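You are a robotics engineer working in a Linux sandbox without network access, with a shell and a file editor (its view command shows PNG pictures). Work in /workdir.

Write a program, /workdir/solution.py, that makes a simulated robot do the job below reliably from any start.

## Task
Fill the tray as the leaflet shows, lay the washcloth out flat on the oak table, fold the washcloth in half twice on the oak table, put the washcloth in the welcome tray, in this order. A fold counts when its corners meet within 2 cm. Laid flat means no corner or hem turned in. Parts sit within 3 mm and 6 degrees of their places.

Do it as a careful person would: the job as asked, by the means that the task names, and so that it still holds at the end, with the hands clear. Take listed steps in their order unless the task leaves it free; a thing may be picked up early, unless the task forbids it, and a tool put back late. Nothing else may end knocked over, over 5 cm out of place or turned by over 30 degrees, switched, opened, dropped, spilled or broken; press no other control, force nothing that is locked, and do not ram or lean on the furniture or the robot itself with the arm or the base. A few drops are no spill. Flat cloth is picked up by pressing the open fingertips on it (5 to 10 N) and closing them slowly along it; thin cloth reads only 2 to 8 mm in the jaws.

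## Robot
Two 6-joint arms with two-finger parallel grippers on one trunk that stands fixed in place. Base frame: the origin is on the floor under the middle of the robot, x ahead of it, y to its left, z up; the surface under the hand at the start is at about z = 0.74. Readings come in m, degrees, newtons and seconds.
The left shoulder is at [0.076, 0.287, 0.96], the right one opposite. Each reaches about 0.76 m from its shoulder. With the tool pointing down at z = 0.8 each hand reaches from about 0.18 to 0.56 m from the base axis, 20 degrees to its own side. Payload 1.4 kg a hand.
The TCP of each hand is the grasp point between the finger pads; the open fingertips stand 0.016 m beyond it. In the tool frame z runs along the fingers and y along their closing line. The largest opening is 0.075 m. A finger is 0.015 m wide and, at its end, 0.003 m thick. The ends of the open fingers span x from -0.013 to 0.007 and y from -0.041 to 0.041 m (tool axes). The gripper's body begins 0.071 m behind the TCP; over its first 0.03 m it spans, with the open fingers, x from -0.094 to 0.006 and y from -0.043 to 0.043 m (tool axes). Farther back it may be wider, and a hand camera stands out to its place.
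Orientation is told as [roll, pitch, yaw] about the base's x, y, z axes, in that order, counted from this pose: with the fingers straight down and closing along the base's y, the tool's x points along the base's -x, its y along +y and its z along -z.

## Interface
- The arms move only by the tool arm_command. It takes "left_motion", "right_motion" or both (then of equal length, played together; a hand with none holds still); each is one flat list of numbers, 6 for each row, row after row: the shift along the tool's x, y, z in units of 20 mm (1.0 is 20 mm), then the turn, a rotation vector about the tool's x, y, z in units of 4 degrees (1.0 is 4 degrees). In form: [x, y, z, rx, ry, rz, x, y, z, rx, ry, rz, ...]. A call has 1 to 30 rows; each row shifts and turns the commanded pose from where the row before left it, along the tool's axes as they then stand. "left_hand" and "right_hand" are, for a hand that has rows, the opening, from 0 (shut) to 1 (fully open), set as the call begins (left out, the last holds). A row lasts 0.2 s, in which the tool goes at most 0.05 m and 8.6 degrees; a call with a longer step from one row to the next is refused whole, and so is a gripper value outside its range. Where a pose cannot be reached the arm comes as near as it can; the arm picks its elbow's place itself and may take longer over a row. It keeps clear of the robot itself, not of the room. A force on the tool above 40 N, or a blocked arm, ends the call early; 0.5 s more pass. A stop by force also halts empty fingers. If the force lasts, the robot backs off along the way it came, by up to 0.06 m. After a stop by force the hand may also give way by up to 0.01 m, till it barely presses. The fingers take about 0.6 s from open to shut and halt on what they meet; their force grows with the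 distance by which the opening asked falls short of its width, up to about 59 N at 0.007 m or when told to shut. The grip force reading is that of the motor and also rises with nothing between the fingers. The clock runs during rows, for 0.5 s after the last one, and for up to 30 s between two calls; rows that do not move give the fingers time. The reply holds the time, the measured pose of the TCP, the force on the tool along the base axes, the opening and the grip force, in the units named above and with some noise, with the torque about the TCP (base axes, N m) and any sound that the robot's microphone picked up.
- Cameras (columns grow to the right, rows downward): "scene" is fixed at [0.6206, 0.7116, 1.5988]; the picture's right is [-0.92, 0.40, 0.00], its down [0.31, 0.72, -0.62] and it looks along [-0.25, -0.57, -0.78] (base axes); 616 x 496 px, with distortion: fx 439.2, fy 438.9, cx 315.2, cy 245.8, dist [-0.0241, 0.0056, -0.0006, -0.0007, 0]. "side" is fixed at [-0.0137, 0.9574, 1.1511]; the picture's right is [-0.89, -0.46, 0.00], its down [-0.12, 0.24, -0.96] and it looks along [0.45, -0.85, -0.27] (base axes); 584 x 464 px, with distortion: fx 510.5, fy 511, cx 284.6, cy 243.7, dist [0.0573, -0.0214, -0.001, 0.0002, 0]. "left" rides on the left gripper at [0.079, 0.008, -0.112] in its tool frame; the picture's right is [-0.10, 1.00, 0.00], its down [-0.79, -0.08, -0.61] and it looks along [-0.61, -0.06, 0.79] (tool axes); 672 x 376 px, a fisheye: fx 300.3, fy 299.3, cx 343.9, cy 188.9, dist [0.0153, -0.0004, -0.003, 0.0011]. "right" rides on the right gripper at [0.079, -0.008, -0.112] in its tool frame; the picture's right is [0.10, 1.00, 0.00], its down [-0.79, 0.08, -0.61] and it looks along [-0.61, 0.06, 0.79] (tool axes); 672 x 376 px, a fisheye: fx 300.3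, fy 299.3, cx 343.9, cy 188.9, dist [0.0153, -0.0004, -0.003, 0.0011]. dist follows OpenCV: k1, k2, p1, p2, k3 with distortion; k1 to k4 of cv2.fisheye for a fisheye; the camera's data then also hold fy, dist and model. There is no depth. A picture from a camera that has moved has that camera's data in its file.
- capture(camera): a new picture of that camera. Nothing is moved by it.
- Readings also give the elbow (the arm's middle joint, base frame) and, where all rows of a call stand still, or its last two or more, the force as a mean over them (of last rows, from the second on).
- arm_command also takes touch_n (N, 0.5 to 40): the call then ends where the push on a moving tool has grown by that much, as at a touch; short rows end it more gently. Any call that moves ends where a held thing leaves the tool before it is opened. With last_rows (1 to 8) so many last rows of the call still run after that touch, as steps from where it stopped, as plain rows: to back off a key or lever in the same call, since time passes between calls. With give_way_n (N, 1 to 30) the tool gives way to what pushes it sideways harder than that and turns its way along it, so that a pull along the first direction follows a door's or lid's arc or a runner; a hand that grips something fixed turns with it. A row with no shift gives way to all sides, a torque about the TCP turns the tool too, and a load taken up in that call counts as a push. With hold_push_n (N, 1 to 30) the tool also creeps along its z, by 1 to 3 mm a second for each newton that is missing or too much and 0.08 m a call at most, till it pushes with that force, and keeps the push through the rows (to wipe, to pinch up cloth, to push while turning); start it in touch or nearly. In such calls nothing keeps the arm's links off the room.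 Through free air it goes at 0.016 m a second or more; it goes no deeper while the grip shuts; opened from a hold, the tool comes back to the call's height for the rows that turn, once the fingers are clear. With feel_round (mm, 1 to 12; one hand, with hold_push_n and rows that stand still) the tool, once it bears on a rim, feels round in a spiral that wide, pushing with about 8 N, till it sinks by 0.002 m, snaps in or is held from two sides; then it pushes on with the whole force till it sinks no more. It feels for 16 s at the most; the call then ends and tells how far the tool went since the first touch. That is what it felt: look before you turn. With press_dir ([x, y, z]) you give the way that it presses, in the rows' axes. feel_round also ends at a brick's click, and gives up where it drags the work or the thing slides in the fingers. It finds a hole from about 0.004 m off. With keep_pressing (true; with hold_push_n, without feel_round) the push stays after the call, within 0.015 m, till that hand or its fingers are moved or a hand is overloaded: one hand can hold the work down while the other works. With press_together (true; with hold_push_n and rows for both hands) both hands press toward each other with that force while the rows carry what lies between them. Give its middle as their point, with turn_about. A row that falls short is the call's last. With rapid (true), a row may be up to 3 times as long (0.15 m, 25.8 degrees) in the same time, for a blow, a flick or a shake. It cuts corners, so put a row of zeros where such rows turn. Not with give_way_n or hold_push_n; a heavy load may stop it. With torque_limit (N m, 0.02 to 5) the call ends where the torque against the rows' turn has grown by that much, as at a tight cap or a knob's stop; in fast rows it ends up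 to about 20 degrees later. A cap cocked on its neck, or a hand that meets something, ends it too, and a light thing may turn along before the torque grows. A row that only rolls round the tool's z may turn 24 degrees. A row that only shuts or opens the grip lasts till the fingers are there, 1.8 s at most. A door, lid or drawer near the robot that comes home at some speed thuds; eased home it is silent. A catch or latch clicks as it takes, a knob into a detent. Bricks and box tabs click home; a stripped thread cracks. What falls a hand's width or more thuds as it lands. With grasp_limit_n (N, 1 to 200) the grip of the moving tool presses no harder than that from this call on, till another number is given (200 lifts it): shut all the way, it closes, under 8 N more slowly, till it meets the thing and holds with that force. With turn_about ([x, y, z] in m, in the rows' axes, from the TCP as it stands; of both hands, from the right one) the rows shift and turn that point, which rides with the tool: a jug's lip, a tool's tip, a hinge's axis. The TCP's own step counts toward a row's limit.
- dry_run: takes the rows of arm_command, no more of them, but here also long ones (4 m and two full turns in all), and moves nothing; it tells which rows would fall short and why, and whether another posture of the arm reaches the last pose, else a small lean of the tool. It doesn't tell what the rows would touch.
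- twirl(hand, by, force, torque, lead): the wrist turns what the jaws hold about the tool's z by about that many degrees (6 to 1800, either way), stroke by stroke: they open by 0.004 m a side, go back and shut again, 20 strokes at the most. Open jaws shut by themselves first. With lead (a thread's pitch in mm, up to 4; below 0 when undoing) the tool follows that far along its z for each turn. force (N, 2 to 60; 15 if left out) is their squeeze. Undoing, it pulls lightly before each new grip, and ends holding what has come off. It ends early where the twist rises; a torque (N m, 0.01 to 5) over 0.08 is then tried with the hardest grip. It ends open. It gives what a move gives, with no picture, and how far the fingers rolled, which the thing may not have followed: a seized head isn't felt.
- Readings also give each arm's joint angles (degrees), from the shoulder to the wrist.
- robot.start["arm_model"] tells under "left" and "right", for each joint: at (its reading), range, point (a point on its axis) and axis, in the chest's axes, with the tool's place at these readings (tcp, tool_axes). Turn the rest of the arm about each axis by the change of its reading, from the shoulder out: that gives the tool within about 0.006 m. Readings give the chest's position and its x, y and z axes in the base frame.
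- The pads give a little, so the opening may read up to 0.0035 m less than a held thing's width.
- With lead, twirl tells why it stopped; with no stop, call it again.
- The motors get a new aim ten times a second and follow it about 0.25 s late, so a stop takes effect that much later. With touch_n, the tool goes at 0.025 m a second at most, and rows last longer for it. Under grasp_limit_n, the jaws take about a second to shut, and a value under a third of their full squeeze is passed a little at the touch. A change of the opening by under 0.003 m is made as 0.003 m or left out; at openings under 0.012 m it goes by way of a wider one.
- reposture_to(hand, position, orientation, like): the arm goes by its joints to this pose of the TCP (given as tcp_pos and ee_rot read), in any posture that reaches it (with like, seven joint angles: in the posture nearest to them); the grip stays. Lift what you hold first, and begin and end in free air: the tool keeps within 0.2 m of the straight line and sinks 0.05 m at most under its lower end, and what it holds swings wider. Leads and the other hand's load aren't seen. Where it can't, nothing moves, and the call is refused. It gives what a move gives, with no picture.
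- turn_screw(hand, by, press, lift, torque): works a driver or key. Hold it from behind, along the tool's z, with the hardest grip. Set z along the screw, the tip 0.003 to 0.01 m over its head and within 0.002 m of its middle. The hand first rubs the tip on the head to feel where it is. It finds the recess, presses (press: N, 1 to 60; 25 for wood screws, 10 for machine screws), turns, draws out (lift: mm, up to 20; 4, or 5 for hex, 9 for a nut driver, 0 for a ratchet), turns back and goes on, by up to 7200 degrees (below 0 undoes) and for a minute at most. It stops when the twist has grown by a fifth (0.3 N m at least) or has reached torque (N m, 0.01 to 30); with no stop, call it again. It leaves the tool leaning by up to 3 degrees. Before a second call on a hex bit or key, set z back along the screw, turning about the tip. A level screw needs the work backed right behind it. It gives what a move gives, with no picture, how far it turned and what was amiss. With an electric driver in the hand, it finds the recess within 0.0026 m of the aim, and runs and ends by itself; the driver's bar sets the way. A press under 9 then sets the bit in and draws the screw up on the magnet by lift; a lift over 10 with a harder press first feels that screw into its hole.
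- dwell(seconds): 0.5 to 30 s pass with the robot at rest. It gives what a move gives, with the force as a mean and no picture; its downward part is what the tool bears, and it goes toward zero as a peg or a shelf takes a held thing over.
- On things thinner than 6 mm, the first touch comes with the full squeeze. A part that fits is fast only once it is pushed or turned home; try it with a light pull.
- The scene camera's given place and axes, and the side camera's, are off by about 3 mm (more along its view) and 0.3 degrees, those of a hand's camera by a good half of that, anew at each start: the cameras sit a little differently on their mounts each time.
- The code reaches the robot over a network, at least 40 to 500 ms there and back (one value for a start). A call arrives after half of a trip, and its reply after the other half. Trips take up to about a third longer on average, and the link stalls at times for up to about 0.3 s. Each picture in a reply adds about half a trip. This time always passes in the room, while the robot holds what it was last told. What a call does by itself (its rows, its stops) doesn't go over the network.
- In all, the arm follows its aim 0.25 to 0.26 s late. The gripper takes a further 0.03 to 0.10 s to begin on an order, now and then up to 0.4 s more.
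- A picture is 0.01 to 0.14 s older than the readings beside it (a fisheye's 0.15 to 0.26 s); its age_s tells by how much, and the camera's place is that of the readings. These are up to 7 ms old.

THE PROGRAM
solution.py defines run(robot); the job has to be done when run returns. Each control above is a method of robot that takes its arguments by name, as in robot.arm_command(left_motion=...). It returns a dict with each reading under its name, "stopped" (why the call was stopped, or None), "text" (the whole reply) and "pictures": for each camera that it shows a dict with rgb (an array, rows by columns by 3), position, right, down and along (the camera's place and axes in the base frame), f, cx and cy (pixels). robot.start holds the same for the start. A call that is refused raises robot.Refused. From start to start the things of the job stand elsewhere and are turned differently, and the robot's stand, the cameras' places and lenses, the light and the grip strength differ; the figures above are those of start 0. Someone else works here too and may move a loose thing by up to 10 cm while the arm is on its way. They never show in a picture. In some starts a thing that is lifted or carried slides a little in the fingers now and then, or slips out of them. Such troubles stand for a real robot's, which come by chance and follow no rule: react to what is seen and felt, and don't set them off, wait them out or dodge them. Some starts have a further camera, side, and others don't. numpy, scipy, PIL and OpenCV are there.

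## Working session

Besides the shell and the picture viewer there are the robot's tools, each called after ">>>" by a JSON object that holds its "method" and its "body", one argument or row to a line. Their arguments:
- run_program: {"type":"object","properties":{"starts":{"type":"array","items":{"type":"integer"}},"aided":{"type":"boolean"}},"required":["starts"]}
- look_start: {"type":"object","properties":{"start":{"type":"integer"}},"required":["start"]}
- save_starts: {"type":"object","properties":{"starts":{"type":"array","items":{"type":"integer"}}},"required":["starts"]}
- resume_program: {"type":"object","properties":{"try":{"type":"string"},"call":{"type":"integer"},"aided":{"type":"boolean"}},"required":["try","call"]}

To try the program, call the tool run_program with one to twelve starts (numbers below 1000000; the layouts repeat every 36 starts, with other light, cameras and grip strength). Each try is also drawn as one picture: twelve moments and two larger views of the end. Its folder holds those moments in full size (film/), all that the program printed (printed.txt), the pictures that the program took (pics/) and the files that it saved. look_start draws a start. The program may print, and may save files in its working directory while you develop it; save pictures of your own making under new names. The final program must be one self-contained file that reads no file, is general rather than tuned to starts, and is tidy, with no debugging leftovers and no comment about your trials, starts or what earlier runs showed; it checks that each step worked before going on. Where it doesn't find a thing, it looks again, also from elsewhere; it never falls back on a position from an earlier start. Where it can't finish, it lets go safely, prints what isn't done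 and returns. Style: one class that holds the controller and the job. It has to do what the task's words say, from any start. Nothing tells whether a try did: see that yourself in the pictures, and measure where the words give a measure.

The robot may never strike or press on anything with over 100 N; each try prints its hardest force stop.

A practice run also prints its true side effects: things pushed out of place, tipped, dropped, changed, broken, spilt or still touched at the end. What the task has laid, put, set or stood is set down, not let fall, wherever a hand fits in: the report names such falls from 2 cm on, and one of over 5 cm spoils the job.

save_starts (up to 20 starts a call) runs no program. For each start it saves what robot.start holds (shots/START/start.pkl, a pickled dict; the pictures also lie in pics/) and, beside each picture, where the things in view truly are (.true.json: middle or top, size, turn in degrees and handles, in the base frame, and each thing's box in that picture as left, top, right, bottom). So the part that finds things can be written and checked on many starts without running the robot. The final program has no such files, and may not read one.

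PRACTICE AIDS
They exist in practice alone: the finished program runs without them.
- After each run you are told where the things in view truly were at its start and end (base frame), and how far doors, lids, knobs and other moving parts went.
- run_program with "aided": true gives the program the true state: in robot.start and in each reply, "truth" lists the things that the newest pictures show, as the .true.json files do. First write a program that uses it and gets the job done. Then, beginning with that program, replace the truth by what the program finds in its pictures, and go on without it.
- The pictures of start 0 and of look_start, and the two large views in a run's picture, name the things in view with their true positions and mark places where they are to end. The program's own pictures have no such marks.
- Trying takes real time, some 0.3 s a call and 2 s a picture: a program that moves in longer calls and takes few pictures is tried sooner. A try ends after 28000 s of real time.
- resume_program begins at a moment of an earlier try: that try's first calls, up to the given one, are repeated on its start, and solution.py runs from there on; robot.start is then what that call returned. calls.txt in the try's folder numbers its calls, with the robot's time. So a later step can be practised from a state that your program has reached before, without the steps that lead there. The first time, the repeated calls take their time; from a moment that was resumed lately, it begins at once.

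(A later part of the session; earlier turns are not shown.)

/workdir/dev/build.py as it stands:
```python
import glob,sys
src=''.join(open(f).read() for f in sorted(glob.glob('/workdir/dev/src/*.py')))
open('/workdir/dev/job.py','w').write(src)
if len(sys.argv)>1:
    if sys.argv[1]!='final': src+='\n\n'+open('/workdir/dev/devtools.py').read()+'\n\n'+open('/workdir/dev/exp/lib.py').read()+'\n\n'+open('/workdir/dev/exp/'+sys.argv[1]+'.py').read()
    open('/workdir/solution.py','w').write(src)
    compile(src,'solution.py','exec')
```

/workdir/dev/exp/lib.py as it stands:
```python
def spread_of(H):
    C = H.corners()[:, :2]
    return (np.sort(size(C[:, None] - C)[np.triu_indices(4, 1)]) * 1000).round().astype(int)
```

```bash
cd /workdir/dev; cat src/g_parts.py
```

```text
    # ------------------------------------------------------------------ keeping track of the parts

    def note(self, name, place, axes):
        """Remember where a part rests."""
        balls = PARTS[name]["balls"]
        posts = [(x, y, r, z + r) for (x, y, z), r in zip(place + balls[:, :3] @ axes.T, balls[:, 3])]
        self.things[name] = dict(place=place, axes=axes, posts=posts)

    def middle(self, name):
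        thing = self.things[name]
        return thing["place"] + thing["axes"] @ PARTS[name]["balls"][:, :3].mean(0)

    def surroundings(self):
        """Patches of the table round the tray."""
        return [self.patch(self.tray_points([x, y, 0]), half, TABLE + 0.02) for x, y, half in (
            (0.02, 0.27, (0.13, 0.15)), (0.2, 0.27, (0.11, 0.15)), (0.22, 0.05, (0.09, 0.15)),
            (0.17, -0.13, (0.14, 0.09)), (-0.06, -0.16, (0.14, 0.06)))]

    def survey(self, views):
        """Look round the tray and note all parts that can be made out."""
        views = views + [self.observe(HANDS, patch, 0.3, 15) for patch in self.surroundings()]
        views = [view for view in views if view is not None]
        for name in PARTS:
            found = self.find(views, name)
            if found and found[2] > SURE:
                self.note(name, *found[:2])

    def search(self, name):
        """Find a part anew, standing or fallen: first about where it was, then all round the tray."""
        clues = [self.things.pop(name)["place"]] if name in self.things else self.clues
        self.clues, views = [], []
        if "seat" in PARTS[name] and any(size((clue - self.seat(name)[0])[:2]) < 0.1 for clue in clues) and self.inspect_seat(name):
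            return
        patches = [self.patch(clue, 0.11, TABLE + 0.02) for clue in clues * 2]
        for patch in patches + 2 * (self.surroundings() + [self.patch(self.tray, 0.14), self.patch((0.22, self.tray[1]), (0.06, 0.2))]):
            views.append(self.observe(HANDS, patch, 0.28, 15, views))
            views = [view for view in views if view is not None]
            found = self.find(views, name, fallen=True)
            if found and found[2] > SURE / 2:
                for _ in range(1 + (name == "vase")):
                    closer = self.observe(HANDS, self.patch(found[0], 0.06, found[0][2] + 0.02), 0.22, 45, views[-1:], 1.0)
                    views += [closer] * (closer is not None)
                found = self.find(views, name, fallen=True)
                if found and found[2] > SURE:
                    return self.note(name, *found[:2])
        if "seat" not in PARTS[name] or not self.inspect_seat(name):
            raise RuntimeError(f"the {name} is not to be seen")

    def track(self, view, name, reach=12):
        """Correct a part's pose from a new picture; False if it is not about where it was."""
        thing = self.things[name]
        place, axes, match = self.fit_part([view], name, thing["place"], thing["axes"], self.resting(name, thing["axes"]),
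                                           (reach, reach / 2, 4, 2.5, 2))
        if match > FAIR:
            self.note(name, spot(place, thing["place"][2]), turn(twist(axes @ thing["axes"].T) * UP) @ thing["axes"])
        return match > FAIR

    def track_tray(self, view, pivot, search=0.0):
        """Correct the tray's pose from a hand's picture, most exactly about a point of it; False if it does not match."""
        fit = self.fit_to_tray(view, search)
        if fit is None:
            return False
        change = view["axes"] @ fit["axes"].T
        found = view["place"] + change @ (self.tray_points(pivot) - fit["place"])
        yaw = self.tray[2] + twist(change)[2]
        self.tray = np.r_[(found - turn([0, 0, yaw]) @ pivot)[:2], yaw]
        for name in self.seated:
            self.note(name, *self.seat(name))
        return True

    def refind_tray(self):
        """Look at the whole tray, which may have been moved."""
        views = []
        for _ in range(4):
            view = self.observe(HANDS, self.patch(self.tray, 0.17), 0.36, 15, views)
            if view is not None:
                views.append(view)
                if self.track_tray(view, np.zeros(3), 2):
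                    return
                known, rough = self.tray, self.spot_tray(view)
                self.tray = known if rough is None else rough
                if self.track_tray(view, np.zeros(3), 4):
                    return
                self.tray = known
        raise RuntimeError("the tray cannot be made out")

    def seat(self, name):
        """The pose that a part is to have in the tray."""
        return self.tray_points(PARTS[name]["seat"]), turn([0, 0, self.tray[2] + np.pi / 2])

    # ------------------------------------------------------------------ planning grasps

    def grasps(self, name, final):
        """Tool places and axes with which a part can be taken as it rests, its widths, the openings, and costs.

        A flower is held by its head for the vase and by its stem to be laid elsewhere. Skewed jaws turn a part as they shut.
        """
        part, place, axes = PARTS[name], self.things[name]["place"], self.things[name]["axes"]
        along, pitches = axes[:, 2], np.arange(-55, 46, 5)
        point, clear, options = place + (part["grip"] if along[2] > -0.9 else 0.011) * along, 0.003, []
        if part["square"]:
            points = place + part["mesh"].reshape(-1, 3) @ axes.T
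            point, clear = spot(points.mean(0), points[:, 2].max() - 0.007), 0.012
            skews = [0] if final or name == "block" else (-22, -11, 0, 11, 22)
            for across, flip, skew in itertools.product(axes.T[abs(axes[2]) < 0.5], (90, -90), skews):
                opening = min(JAW, round(np.ptp(points @ toward(heading(across) + skew)) + 0.02, 3))
                options += [(point, facing(heading(across) + flip + skew, pitch), round(np.ptp(points @ across), 3), opening,
                             abs(skew) / 15) for pitch in pitches]
        else:
            width = 0.041 if name == "flower" else 0.03
            yaws = range(0, 360, 10) if abs(along[2]) > 0.9 else heading(along) + np.array([0] if final else [0, 180])
            cost = name == "flower" and not final
            options = [(point, facing(yaw, pitch), width, width + 0.02, cost) for yaw in yaws for pitch in pitches]
            if abs(along[2]) < 0.9 and name != "flower" and not final:
                options += [(place + at * along, facing(yaw + skew, pitch), width, 0.05 + abs(skew) / 2000, 0.5 + abs(skew) / 10)
                            for at in (0.011, 0.024, 0.037) for yaw in yaws for skew in range(-30, 31, 15) for pitch in pitches]
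        if name == "flower" and along[2] < 0.9 and not final:
            clear = 0.001
            for at, flip, pitch, roll in itertools.product((0.014, 0.024, 0.045), range(0, 360, 180 if along[2] > -0.9 else 90),
                                                           pitches[:-5], range(-45, 46, 15)):
                tool = turn(np.radians(roll) * along) @ facing(heading(along) + flip, pitch)
                rim = 0.022 * unit(along * (tool[:, 2] @ along) - tool[:, 2])
                x, _, z = (((0.063 - at) * along + np.array([0 * rim, rim])) @ tool).T
                if (x > 0.012).all() or (x < 0.8 * z - 0.02).all() or (z > 0.022).all():
                    options += [(place + at * along, turn(np.radians(skew) * UP) @ tool, 0.005, 0.024 - abs(roll) / 15000,
                                 abs(roll) / 35 + abs(skew) / 30) for skew in range(-30, 31, 15)]
            for skew, pitch, roll in itertools.product(range(-30, 31, 15) if along[2] > -0.9 else [], range(-65, -34, 5), (-30, -15, 0, 15, 30)):
                tool = turn(np.radians(skew) * UP) @ turn(np.radians(roll) * along) @ facing(heading(along), pitch)
                back = turn(np.radians(skew) * UP) @ turn(np.radians(roll) * along) @ facing(heading(along) + 180, pitch)
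                options += [(point + 0.004 * UP, axes, 0.041, 0.068, 3 + abs(skew) / 15 + abs(roll) / 30) for axes in (tool, back)]
                for side in (-1, 1):
                    tool = turn(np.radians(skew) * UP) @ facing(heading(along) + 90 * side, 0, -15 * side) @ turn([0, np.radians(pitch), 0])
                    options += [(point - 0.022 * tool[:, 2] + 0.002 * UP, tool, 0.005, 0.04, 3 + abs(skew) / 15)] * (roll == 0)
        points, tools, widths, openings, costs = (np.array(column) for column in zip(*options))
        tips = (tools[:, 2, :1] * FINGER[:4, 0] + tools[:, 2, 2:] * FINGER[:4, 2]).min(1) - abs(tools[:, 2, 1]) * (openings / 2 + 0.003)
        back = np.clip((self.floor(self.middle(name)) + clear - points[:, 2] - tips) / -tools[:, 2, 2], 0, None)
        costs = costs + np.where(back < 0.012 + 0.003 * part["square"], 60 * back, np.inf)
        costs += abs(np.degrees(np.arcsin(tools[:, 2, 0])) + 25) / 60 * (abs(along[2]) > 0.9 or not final)
        return points - back[:, None] * tools[..., 2], tools, widths, openings, costs

    @staticmethod
    def retreat(tools):
        """The direction in which a tool comes to a grasp and leaves it."""
        return unit(0.35 * UP - tools[..., 2])

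    def strain(self, hand, places, tools, opening, skip):
        """Cost of tool poses at the table, with the way there and up; infinite where they cannot be had."""
        shifts = np.stack([0 * places, 0.025 * self.retreat(tools), 0.05 * self.retreat(tools), 0 * places + 0.04 * UP])
        q = self.joints_for(hand, places + shifts, np.broadcast_to(tools, (4,) + tools.shape))
        slack = self.slack(hand, q).min(0)
        cost = np.where(slack > 2.5, 1.5 * ramp(slack, 14, 2) ** 2 + (q[0, :, 4] - np.pi / 2) ** 2 + 0.1 * abs(q[0, :, 5]), np.inf)
        for width in np.unique(opening[np.isfinite(cost)]):
            some = np.isfinite(cost) & (opening == width)
            room = self.room(hand, q[:3, some], width, [*skip, "arm"], low=True).min(0)
            cost[some] += np.where(room > 0.001, 2 * ramp(room, 0.015, 0) ** 2, np.inf)
        return cost + 2 * ramp(tools[:, 2, 0], -0.7, -0.92)

    def plan(self, name, targets, hands=HANDS, final=False):
        """The easiest grasp that takes a part to one of these (place, axes, cost); None if none does."""
        place, axes = self.things[name]["place"], self.things[name]["axes"]
        places, tools, widths, openings, costs = self.grasps(name, final)
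        ends, turns, extras = (np.array(column) for column in zip(*targets))
        changes, best, planting = turns @ axes.T, dict(cost=np.inf), name == "flower" and final
        for hand in hands:
            taking = costs + self.strain(hand, places, tools, openings, [name])
            good = np.argsort(taking)[:min(250, np.isfinite(taking).sum())]
            if len(good):
                g, t = (index.ravel() for index in np.meshgrid(good, np.arange(len(targets))))
                there = ends[t] + (changes[t] @ (places[g] - place)[..., None])[..., 0]
                then = changes[t] @ tools[g]
                total = taking[g] + extras[t] + self.strain(hand, there, then, widths[g] + 2 * RELEASE * (1 + planting), [name] + ["vase"] * planting)
                if final:
                    total += ramp(abs(wrap(heading(then[:, :, 1].T) - 110)), 20, 120) * 4 + 4 * ramp(then[:, 2, 0], -0.25, 0.1)
                k = total.argmin()
                if total[k] < best["cost"]:
                    best = dict(cost=total[k], final=final, name=name, hand=hand, width=widths[g[k]], opening=openings[g[k]],
                                offset=(places[g[k]] - place) @ axes, tool=axes.T @ tools[g[k]], place=ends[t[k]], axes=turns[t[k]], then=then[k])
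        return best if "hand" in best else None

    @staticmethod
    def turned(name, axes):
        """All axes of a part that count as the same as these."""
        if name == "soap":
            return [axes * signs for signs in ((1, 1, 1), (-1, -1, 1), (1, -1, -1), (-1, 1, -1))]
        return [axes @ turn(np.radians(yaw) * UP) for yaw in range(0, 360, 10)]

    def plan_to_seat(self, name):
        place, axes = self.seat(name)
        flip = 0.024 * UP
        return self.plan(name, [(place + flip * (option[2, 2] < 0), option, 0) for option in self.turned(name, axes)], final=True)

    def plan_to_bay(self, name):
        """A plan that lays a part in the tray's bay, as near as can be to the way in which it is best taken for its seat."""
        part, now = PARTS[name], self.things[name]["axes"]
        local = part["mesh"].reshape(-1, 3)
        attitudes, targets = [now] + [np.eye(3)] * int(name != "flower" and now[2, 2] < 0.9), []
        if now[2, 2] < -0.9 and not part["square"]:
            attitudes = [turn(np.radians(105 if name == "flower" else 90) * toward(way)) @ now for way in range(0, 360, 30)]
        for x, y in itertools.product((-0.09, -0.045), (-0.045, 0.045, -0.155)):
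            middle = self.tray_points([x, y, BAY_FLOOR * (y > -0.1)])
            if self.gap(middle, [name]) < 0.045:
                continue
            out = heading(middle - self.arm["right"]["base"])
            for axes, yaw in itertools.product(attitudes, range(0, 360, 15)):
                axes = turn(np.radians(yaw) * UP) @ axes
                standing = axes[2, 2] > 0.9
                lengthwise = axes[:, 0 if part["square"] else 2]
                cost = abs(wrap(heading(lengthwise) - out - 90, 180)) / 15 * (lengthwise[2] < 0.9)
                cost += 3 * (not standing and name != "flower") + 5 * size(middle[:2] - self.arm["right"]["base"][:2]) + 3 * (y < -0.1)
                points = local @ axes.T
                targets.append((middle - spot((points.max(0) + points.min(0)) / 2, points[:, 2].min()), axes, cost))
        return self.plan(name, targets) if targets else None

    # ------------------------------------------------------------------ taking and setting down

    def clear_pose(self, hand, place, axes, way=UP, below=0.0):
        """The first pose along a way from this one in which the hand and its load are above the clutter."""
        for far in np.arange(0.05, 0.3, 0.01):
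            there = place + far * way
            if there[2] - max(below, 0.03) > TABLE + CLUTTER + 0.005:
                tool = self.eased(hand, there, axes, JAW)
                if self.room(hand, self.joints_for(hand, there, tool), JAW, ["arm"]) > 0.01:
                    return there, tool
        raise RuntimeError(f"no room over the table for the {hand} hand")

    def take(self, plan):
        """Grasp and lift a part as planned; False, with the hand clear again, if it is not where it was thought to be."""
        name, hand = plan["name"], plan["hand"]

        def grasp():
            thing = self.things[name]
            return thing["place"] + thing["axes"] @ plan["offset"], thing["axes"] @ plan["tool"]

        planned, tool = grasp()
        way = self.retreat(tool)
        self.park(OTHER[hand])
        self.travel(hand, self.joints_for(hand, *self.clear_pose(hand, planned, tool, way)), plan["opening"])
< truncated lines 239-267 >
...urn True

    def squeeze(self, name, place, tool):
        """Note a part where shut jaws leave it: square to them and midway between them."""
        found, axes, across = self.things[name]["place"], self.things[name]["axes"], tool[:, 1]
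        level = [axis for axis in (axes.T if PARTS[name]["square"] else axes.T[2:]) if abs(axis[2]) < 0.5]
        if level:
            along = min(level + [np.cross(UP, level[0])], key=lambda axis: abs(unit(axis) @ across))
            spin = turn(-np.arctan(along @ across / (np.cross(UP, along) @ across)) * UP)
            found, axes = place + spin @ (found - place), spin @ axes
        centre = found + axes[:, 2] * (PARTS[name]["grip"] if name == "flower" else PARTS[name]["balls"][:, 2].mean())
        self.note(name, found - spot(across, 0) * ((centre - place) @ across) / size(across[:2]) ** 2, axes)

    def load_pose(self, place, tool):
        """Pose of the held part for a pose of the tool."""
        return place + tool @ self.load["place"], tool @ self.load["axes"]

    def hang(self):
        """How far the held part reaches from the TCP."""
        return size(self.load["place"]) + 0.01

    def fit_load(self, views):
        """Pose of the held part in the room and its match, from its hand's picture and any others."""
        name, (place, tool) = self.load["name"], views[0]["tool"]
        found, axes = self.load_pose(place, tool)

        def fit(drop, shift, swing, slide, reaches):
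            leeway = np.kron(np.eye(2), tool) * [shift, 0.0007, shift, swing / 2, swing, swing / 2]
            leeway[:3, 3:] = np.cross(leeway[3:, 3:].T, found + axes @ PARTS[name]["balls"][:, :3].mean(0) - place).T
            return self.fit_part(views, name, found - drop * UP, axes, np.c_[leeway, [0, 0, slide, 0, 0, 0]], reaches)

        if len(views) > 1:
            return fit(0, 0.004, 0.05, 0.005, (8, 6, 4, 2.5, 2))
        firm = fit(0, 0.001, 0.015, 0.001, (6, 4, 2.5, 2))
        slid = max((fit(drop, 0.001, 0.05, 0.005, (16, 10, 6, 4, 2.5, 2)) for drop in (0, 0.008, 0.016, -0.008)), key=lambda trial: trial[2])
        return slid if slid[2] > firm[2] + 0.1 else firm

    def check_load(self, *views):
        """Correct the part's pose in the jaws, in which it may have slid."""
        load, (place, tool) = self.load, views[0]["tool"]
        found, axes, match = self.fit_load(views)
        if match < FAIR / len(views) or self.width(load["hand"]) < load["width"] / 2:
            raise RuntimeError(f"the {load['name']} has slipped")
        load["place"], load["axes"] = (found - place) @ tool, tool.T @ axes

    def tool_for(self, place, axes, tool):
        """The tool pose near these tool axes that gives the held part this pose; a round part keeps its spin."""
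        held = tool @ self.load["axes"]
        if PARTS[self.load["name"]]["square"]:
            tool = axes @ self.load["axes"].T
        else:
            tool = turn(np.cross(held[:, 2], axes[:, 2])) @ tool
        return place - tool @ self.load["place"], tool

    def carry(self, hand, place, tool, watch=True):
        """Bring the held part over a pose of the tool, and see that it is still in the jaws."""
        self.travel(hand, self.joints_for(hand, *self.clear_pose(hand, place, tool, below=self.hang())), step=0.03, below=self.hang())
        view = self.look(hand)
        if watch:
            self.check_load(view)
        return view

    def release(self, opening=0.0):
        """Open the jaws a little and take the hand away from what it held."""
        hand, name, width = self.load["hand"], self.load["name"], self.width(self.load["hand"])
        place, tool = self.pose(hand)
        self.note(name, *self.load_pose(place, tool))
        self.load = None
        self.busy.discard(hand)
        self.steer(hand, [(place + 0.3 * (self.goal(hand)[0] - place), tool)])
        self.hold_still([hand], 1, max(opening, width + 2 * RELEASE + 0.001))
        self.steer(hand, [(self.goal(hand)[0] + 0.045 * self.retreat(tool), tool)], 0.012)
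        view = self.look(hand)
        self.rise(hand)
        return view

    def rise(self, hand):
        """Take an empty hand above the clutter."""
        if self.room(hand, self.joints(hand), skip=["arm"]) < 0.005:
            place, tool = self.goal(hand)
            self.steer(hand, [self.clear_pose(hand, place - 0.03 * UP, tool)])

    def set_down(self, plan, watch=True):
        """Stand or lay the held part on a level face."""
        hand, name = plan["hand"], plan["name"]
        self.carry(hand, *self.tool_for(plan["place"], plan["axes"], plan["then"]), watch)
        place, tool = self.tool_for(plan["place"], plan["axes"], plan["then"])
        self.steer(hand, [(place + 0.03 * UP, tool), (place + 0.015 * UP, tool), (place + 0.006 * UP, tool)], 0.025)
        self.sink(hand, self.pose(hand)[0][2] - place[2] + 0.002)
        view = self.release()
        self.note(name, spot(self.things[name]["place"], plan["place"][2]), plan["axes"])
        self.track(view, name)

    def mouth(self, view, name):
        """Where a picture shows the opening of a part's seat; None if it does not."""
        point = self.tray_points(spot(PARTS[name]["seat"], PARTS[name]["rim"]))
        if name == "flower":
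            _, shift, depth = self.mark(view, "vase", *self.seat("vase"), 2.5 / size(point - view["place"]))
            return self.on_level(view, self.project(view, point) + shift, point[2]) if depth > MARKED else None
        fit = self.fit_to_tray(view, 1)
        return None if fit is None else self.on_level(view, self.project(fit, point), point[2])

    def line_up(self, helped):
        """Measure the held part against the opening under it, if helped also from the side; returns that opening."""
        hand, name = self.load["hand"], self.load["name"]
        view = self.look(hand)
        self.check_load(view)
        self.track_tray(view, spot(PARTS[name]["seat"], TRAY_TOP))
        mouth = self.mouth(view, name)
        if mouth is None:
            raise RuntimeError(f"the place of the {name} is not to be seen")
        side = helped and self.observe([OTHER[hand]], self.patch(mouth, 0.04, mouth[2] + 0.005), 0.2, 52, [view], 1.2)
        seen = self.mouth(side, name) if side else None
        if seen is not None:
            self.check_load(self.look(hand), dict(side, place=side["place"] + mouth - seen))
        return mouth

    def home_in(self, hand, place, tool, point):
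        """Come down to a pose, always from the same side so that the joints' friction repeats, until a point of the tool is there."""
        aside = 0.005 * toward(heading(place - self.arm[hand]["base"]) - 90 * self.arm[hand]["side"])
        aim = place - 0.001 * UP
        for _ in range(5):
            self.steer(hand, [(aim + 0.012 * UP + aside, tool), (aim + 0.005 * UP, tool), (aim, tool)], 0.02)
            there, axes = self.pose(hand)
            miss = place + tool @ point - there - axes @ point
            self.say("   miss", miss * 1000)
            if size(miss[:2]) < 0.0008 and abs(miss[2]) < 0.003:
                return
            aim = aim + miss

    def sink(self, hand, depth):
        place, tool = self.goal(hand)
        self.steer(hand, [(place - depth * UP, tool)], 0.005)

    def insert(self, plan):
        """Lower the held part into its seat and let go; a part that lands on the rim is lifted and lined up anew."""
        hand, name = plan["hand"], plan["name"]
        seat = np.array(PARTS[name]["seat"])
        rim, flip = spot(seat, PARTS[name]["rim"]), (plan["place"][2] - TABLE - seat[2]) * UP
        spin = turn([0, 0, -self.tray[2]]) @ plan["axes"]

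        def tool_at(point):
            return self.tool_for(point + flip, turn([0, 0, self.tray[2]]) @ spin, plan["then"])

        for _ in range(3):
            known = self.tray
            if not self.track_tray(self.carry(hand, *tool_at(self.tray_points(seat))), rim, 2):
                self.refind_tray()
            if size(self.tray[:2] - known[:2]) < 0.012:
                break
        mouth = self.tray_points(rim)
        for attempt, nearer in enumerate((1, 1.5, 3, -1, 0.5, 4.5)):
            self.steer(hand, [tool_at(mouth + 0.015 * UP)], 0.02)
            mouth = self.line_up(attempt > 0 or name in ("vase", "flower"))
            place, tool = tool_at(mouth + 0.004 * UP)
            place += nearer * (0.0005 if name == "flower" else 0.001) * unit(spot(tool[:, 0], 0))
            self.home_in(hand, place, tool, self.load["place"])
            self.sink(hand, self.pose(hand)[0][2] - place[2] + min(0.015, 0.005 + rim[2] - seat[2]))
            found, axes, match = self.fit_load([self.look(hand)])
            miss = found - flip - mouth
            self.say("insert", name, attempt, "at", miss * 1000, np.degrees(np.arccos(abs(axes[2, 2]))), match)
            if miss[2] < -0.0045 and size(miss[:2]) < 0.006 and abs(axes[2, 2]) > 0.98:
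                break
            self.sink(hand, -0.02)
            self.check_load(self.look(hand))
        else:
            raise RuntimeError(f"the {name} does not go into its place")
        bottom = tool_at(self.tray_points(seat))[0][2]
        for _ in range(2):
            if self.pose(hand)[0][2] > bottom + 0.001:
                self.sink(hand, self.pose(hand)[0][2] - bottom + 0.002)
        self.say("left", self.pose(hand)[0][2] - bottom)
        return self.release(plan["opening"] - 0.004 if name == "flower" else 0)

    def inspect_seat(self, name, view=None):
        """Look for a part in or on its seat, upright or cocked, from two sides unless a given picture shows it home."""
        place, axes = self.seat(name)
        if view is not None:
            self.note(name, *self.fit_part([view], name, place, axes, self.resting(name, axes, 0.001, 0.003), (14, 8, 4, 2.5, 2))[:2])
            if name != "flower" and self.sits(name) and self.shows([view], name, **self.things[name]):
                return True
            self.note(name, place, axes)
        views = []
        for slant in (55, 25):
            views.append(self.observe(HANDS, self.patch(place, 0.05, TABLE + 0.05), 0.2, slant, views, 1.0))
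            views = [self.fit_to_tray(view, 1) or view for view in views if view is not None]
        mouth = spot(place, TABLE + PARTS[name]["rim"])
        starts = [(place, axes), (mouth, axes)] + [
            (place if name == "flower" else mouth - 0.004 * UP, turn(lean * toward(way)) @ axes)
            for lean in ((0.1,) if name == "flower" else (0.25, 0.5)) for way in range(0, 360, 45)]
        trials = [self.fit_part(views, name, *start, self.resting(name, axes, 0.002, 0.004), (14, 8, 4, 2.5, 2)) for start in starts]
        found = max(trials, key=lambda trial: trial[2] + 0.05 * (trial is trials[0]))
        self.say("inspect", name, found[2], (found[0] - place) * 1000, np.degrees(np.arccos(found[1][2, 2])))
        self.things.pop(name, None)
        if self.shows(views, name, *found[:2]):
            self.note(name, *found[:2])
        return name in self.things

    def shows(self, views, name, place, axes, **_):
        """Whether pictures bear out a pose of a part."""
        if name == "vase" and max((self.mark(view, name, place, axes, 4)[2] for view in views), default=0) < MARKED:
            return False
        return self.fit_part(views, name, place, axes, self.resting(name, axes) / 10, (2,))[2] > FAIR

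    def sits(self, name):
        """Whether a part was last seen in its seat."""
        place, axes = self.seat(name)
        thing = self.things[name]
        off = self.middle(name) - place - axes @ PARTS[name]["balls"][:, :3].mean(0)
        return size(off[:2]) < 0.004 and abs(off[2]) < 0.005 and abs(thing["axes"][2, 2]) > np.cos(np.radians(5))

    def recover(self):
        """After a mishap: put back whatever is still held, and take the hands clear of the table."""
        if self.load:
            hand, origin = self.load["hand"], self.load["origin"]
            self.clues = [self.pose(hand)[0], origin["place"]]
            if self.width(hand) > max(self.load["width"] / 2, 0.001):
                try:
                    self.sink(hand, -np.clip(TABLE + CLUTTER + self.hang() - self.goal(hand)[0][2], 0, None))
                    self.set_down(origin, watch=False)
                except RuntimeError:
                    if self.load:
                        place, axes = self.load_pose(*self.goal(hand))
                        height = (place + PARTS[self.load["name"]]["mesh"] @ axes.T)[..., 2].min() - self.floor(place)
                        self.move(hand, self.goal(hand)[0] - max(height - 0.002, 0.001) * UP, step=0.008)
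                        self.release()
        self.load = None
        self.busy.clear()
        for hand in HANDS:
            self.rise(hand)

    def choose(self, name, earlier=()):
        """The next plan for a part: to its seat if that is easy once the earlier parts are seated, else to the bay."""
        things = dict(self.things)
        for other in earlier:
            self.note(other, *self.seat(other))
        direct = self.plan_to_seat(name)
        self.things = things
        if direct is not None and direct["cost"] < (5 if self.floor(self.middle(name)) > TABLE else 2.5):
            return direct
        return self.plan_to_bay(name) or direct

    def fill(self, name, earlier=()):
        """Get a part into its seat; while earlier parts are to come first, only to where they will not be in its way."""
        lost = name not in self.things
        for _ in range(self.patience):
            try:
                if lost:
                    self.search(name)
                if self.sits(name):
                    self.seated.append(name)
                    return self.note(name, *self.seat(name))
                plan = self.choose(name, earlier)
                if earlier and (plan is None or plan["final"]):
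                    return
                if plan is None:
                    self.say("no plan", name)
                    break
                self.say("plan", name, plan["final"], plan["hand"], plan["cost"], "pitch", np.degrees(np.arcsin(plan["then"][2, 0])), "yaw", heading(-plan["then"][:, 0]))
                lost = not self.take(plan)
                if not lost and not plan["final"]:
                    self.set_down(plan)
                elif not lost:
                    lost = not self.inspect_seat(name, self.insert(plan))
                    self.clues = [self.seat(name)[0]] * lost
            except RuntimeError as trouble:
                self.say(trouble)
                self.recover()
                lost = True
        if not earlier:
            raise RuntimeError(f"the {name} is not in its place")

    def fill_tray(self):
        order = [name for name in PARTS if "seat" in PARTS[name]]
        for k in range(len(order) - 1, 0, -1):
            self.fill(order[k], order[:k])
        for name in order:
            self.fill(name)
```

View /workdir/v/a.png

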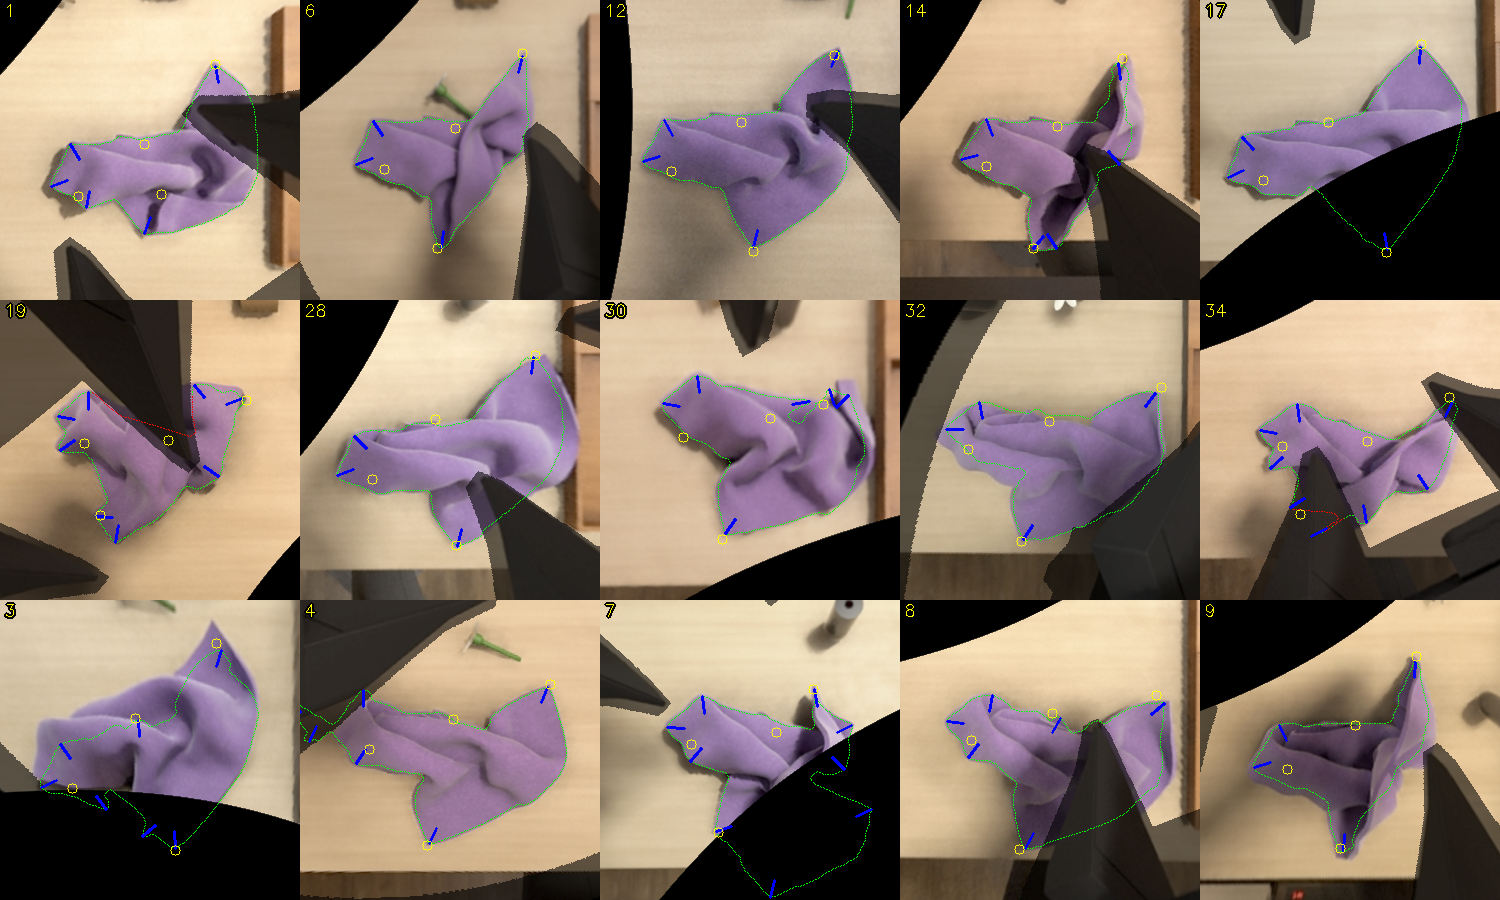

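```bash
cd /workdir/dev; sed -n 236,270p src/g_parts.py; sed -n 1,60p src/f_find.py; python3 build.py cloth; ls /workdir/runs | tail -3
```

```text
        way = self.retreat(tool)
        self.park(OTHER[hand])
        self.travel(hand, self.joints_for(hand, *self.clear_pose(hand, planned, tool, way)), plan["opening"])
        if not self.track(self.look(hand), name) or size(grasp()[0] - planned) > 0.015:
            return False
        place, tool = grasp()
        self.steer(hand, [(place + 0.045 * way, tool)], 0.02)
        if not self.track(self.look(hand), name) or size(grasp()[0] - planned) > 0.015:
            self.rise(hand)
            return False
        place, tool = grasp()
        self.steer(hand, [(place + 0.01 * way, tool), (place, tool)], 0.015)
        self.settle(hand, place, tool, 0.0015, 2)
        self.hold_still([hand], 2, 0.0, grasp_limit_n=12 if name == "flower" else 45)
        place, tool = self.pose(hand)
        self.squeeze(name, place, tool)
        thing = self.things[name]
        leeway = self.resting(name, thing["axes"], 0.0015) * [1, 1, 3, 1, 1, 0.3]
        found, axes, match = self.fit_part([self.look(hand)], name, thing["place"], thing["axes"], leeway, (8, 6, 4, 2.5, 2))
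        if match < FAIR:
            found, axes = thing["place"], thing["axes"]
        self.load = dict(name=name, hand=hand, width=self.width(hand), place=(found - place) @ tool, axes=tool.T @ axes,
                         origin=dict(name=name, hand=hand, place=spot(found, thing["place"][2]), axes=axes, then=tool))
        self.busy.add(hand)
        if not max(plan["width"] - 0.008, 0.001) < self.width(hand) < plan["width"] + 0.007:
            self.release(plan["opening"])
            return False
        place, tool = self.goal(hand)
        self.steer(hand, [(place + 0.035 * UP, tool)], 0.012)
        self.steer(hand, [self.clear_pose(hand, place, tool, below=self.hang())], 0.02)
        del self.things[name]
        return True

    def squeeze(self, name, place, tool):
        """Note a part where shut jaws leave it: square to them and midway between them."""

    # ------------------------------------------------------------------ finding the parts

    def likeness(self, view, name):
        """Per pixel, from 0 to 1: how much it has the colour of a thing."""
        known = view.setdefault("likeness", {})
        if name not in known:
            red, blue, bright = np.moveaxis(self.tints(view), -1, 0)
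            off_wood = red + blue
            if name == "yellow flask":
                like = ramp(-off_wood, 0.12, 0.3) * ramp(red, 0.05, 0.15)
            elif name == "pink flask":
                like = ramp(off_wood, 0.18, 0.38) * ramp(red - blue, 0, 0.15) * ramp(blue, -0.25, -0.1)
            elif name == "blue flask":
                like = ramp(blue - red, 0.25, 0.45) * ramp(off_wood, 0.35, 0.25) * ramp(bright, -0.1, -0.4)
            elif name == "soap":
                like = ramp(-off_wood, 0.07, 0.18) * ramp(red, 0.08, 0)
            elif name == "flower":
                like = ramp(-off_wood, 0.15, 0.35) * ramp(red, -0.05, -0.2)
            elif name == "cloth":
                like = ramp(off_wood, 0.3, 0.5) * ramp(blue - red, 0.05, 0.2) * ramp(blue, 0.25, 0.4)
            elif name == "vase":
                around = cv2.morphologyEx(bright, cv2.MORPH_CLOSE, np.ones((91, 91), np.uint8))
                like = ramp(around - bright, 0.35, 0.7) * ramp(red, 0.25, 0.15) * ramp(abs(off_wood), 0.3, 0.2) * ramp(blue - red, 0.55, 0.4)
            else:
                like = ramp(abs(off_wood), 0.25, 0.15) * ramp(abs(red), 0.3, 0.2)
            known[name] = np.float32(like)
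        return known[name]

    def pinholes(self, view):
        """Per pixel, from 0 to 1: how much it is a small dark hole in a lighter face."""
        if "pinholes" not in view:
            bright = np.ascontiguousarray(self.tints(view)[..., 2])
            lines = [np.ones((1, 15)), np.ones((15, 1)), np.eye(11), np.eye(11)[::-1]]
            around = np.min([cv2.morphologyEx(bright, cv2.MORPH_CLOSE, np.uint8(line)) for line in lines], 0)
            view["pinholes"] = cv2.dilate(np.float32(ramp(around - bright, 0.15, 0.6)), np.ones((5, 5), np.uint8))
        return view["pinholes"]

    def mark(self, view, name, place, axes, reach):
        """A part's mark: its point, the shift in pixels at which a picture shows it, and how it stands out (-inf if out of sight)."""
        height, radius, tint = PARTS[name]["mark"]
        point = place + height * axes[:, 2]
        sight = unit(view["place"] - point)
        if sight @ axes[:, 2] < 0.15 or not self.in_sight(view, point[None])[0]:
            return point, np.zeros(2), -np.inf
        circle = radius * toward(np.arange(12) * 30.0)[:, :2] @ np.linalg.svd([sight if name == "flower" else axes[:, 2]])[2][1:]
        marks = np.linspace(-reach, reach, 2 * int(min(2 * reach, 16)) + 1)
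        shifts = np.stack(np.meshgrid(marks, marks), -1).reshape(-1, 1, 2)
        image = np.ascontiguousarray(self.tints(view)[..., tint])
        inner, outer = (self.sample(image, self.project(view, point + ring) + shifts)
                        for ring in (np.concatenate([0.2 * circle[::3], 0.6 * circle]), 1.5 * circle))
        depth = np.partition(outer, 2, axis=1)[:, 2] - inner.mean(1)
        weight = np.clip(depth - 0.6 * depth.max(), 1e-9, None) * (size(shifts[:, 0] - shifts[depth.argmax()]) < 5)
        return point, weight @ shifts[:, 0] / weight.sum(), depth.max()

    def outline(self, view, name, place, axes):
        """Where a part's tinted surface ends in a picture: points, outward normals and lengths; and its facets."""
        part = PARTS[name]
        points = place + part["mesh"] @ axes.T
        pixels = self.project(view, points)
021_start32
021_start34
021_start6
```

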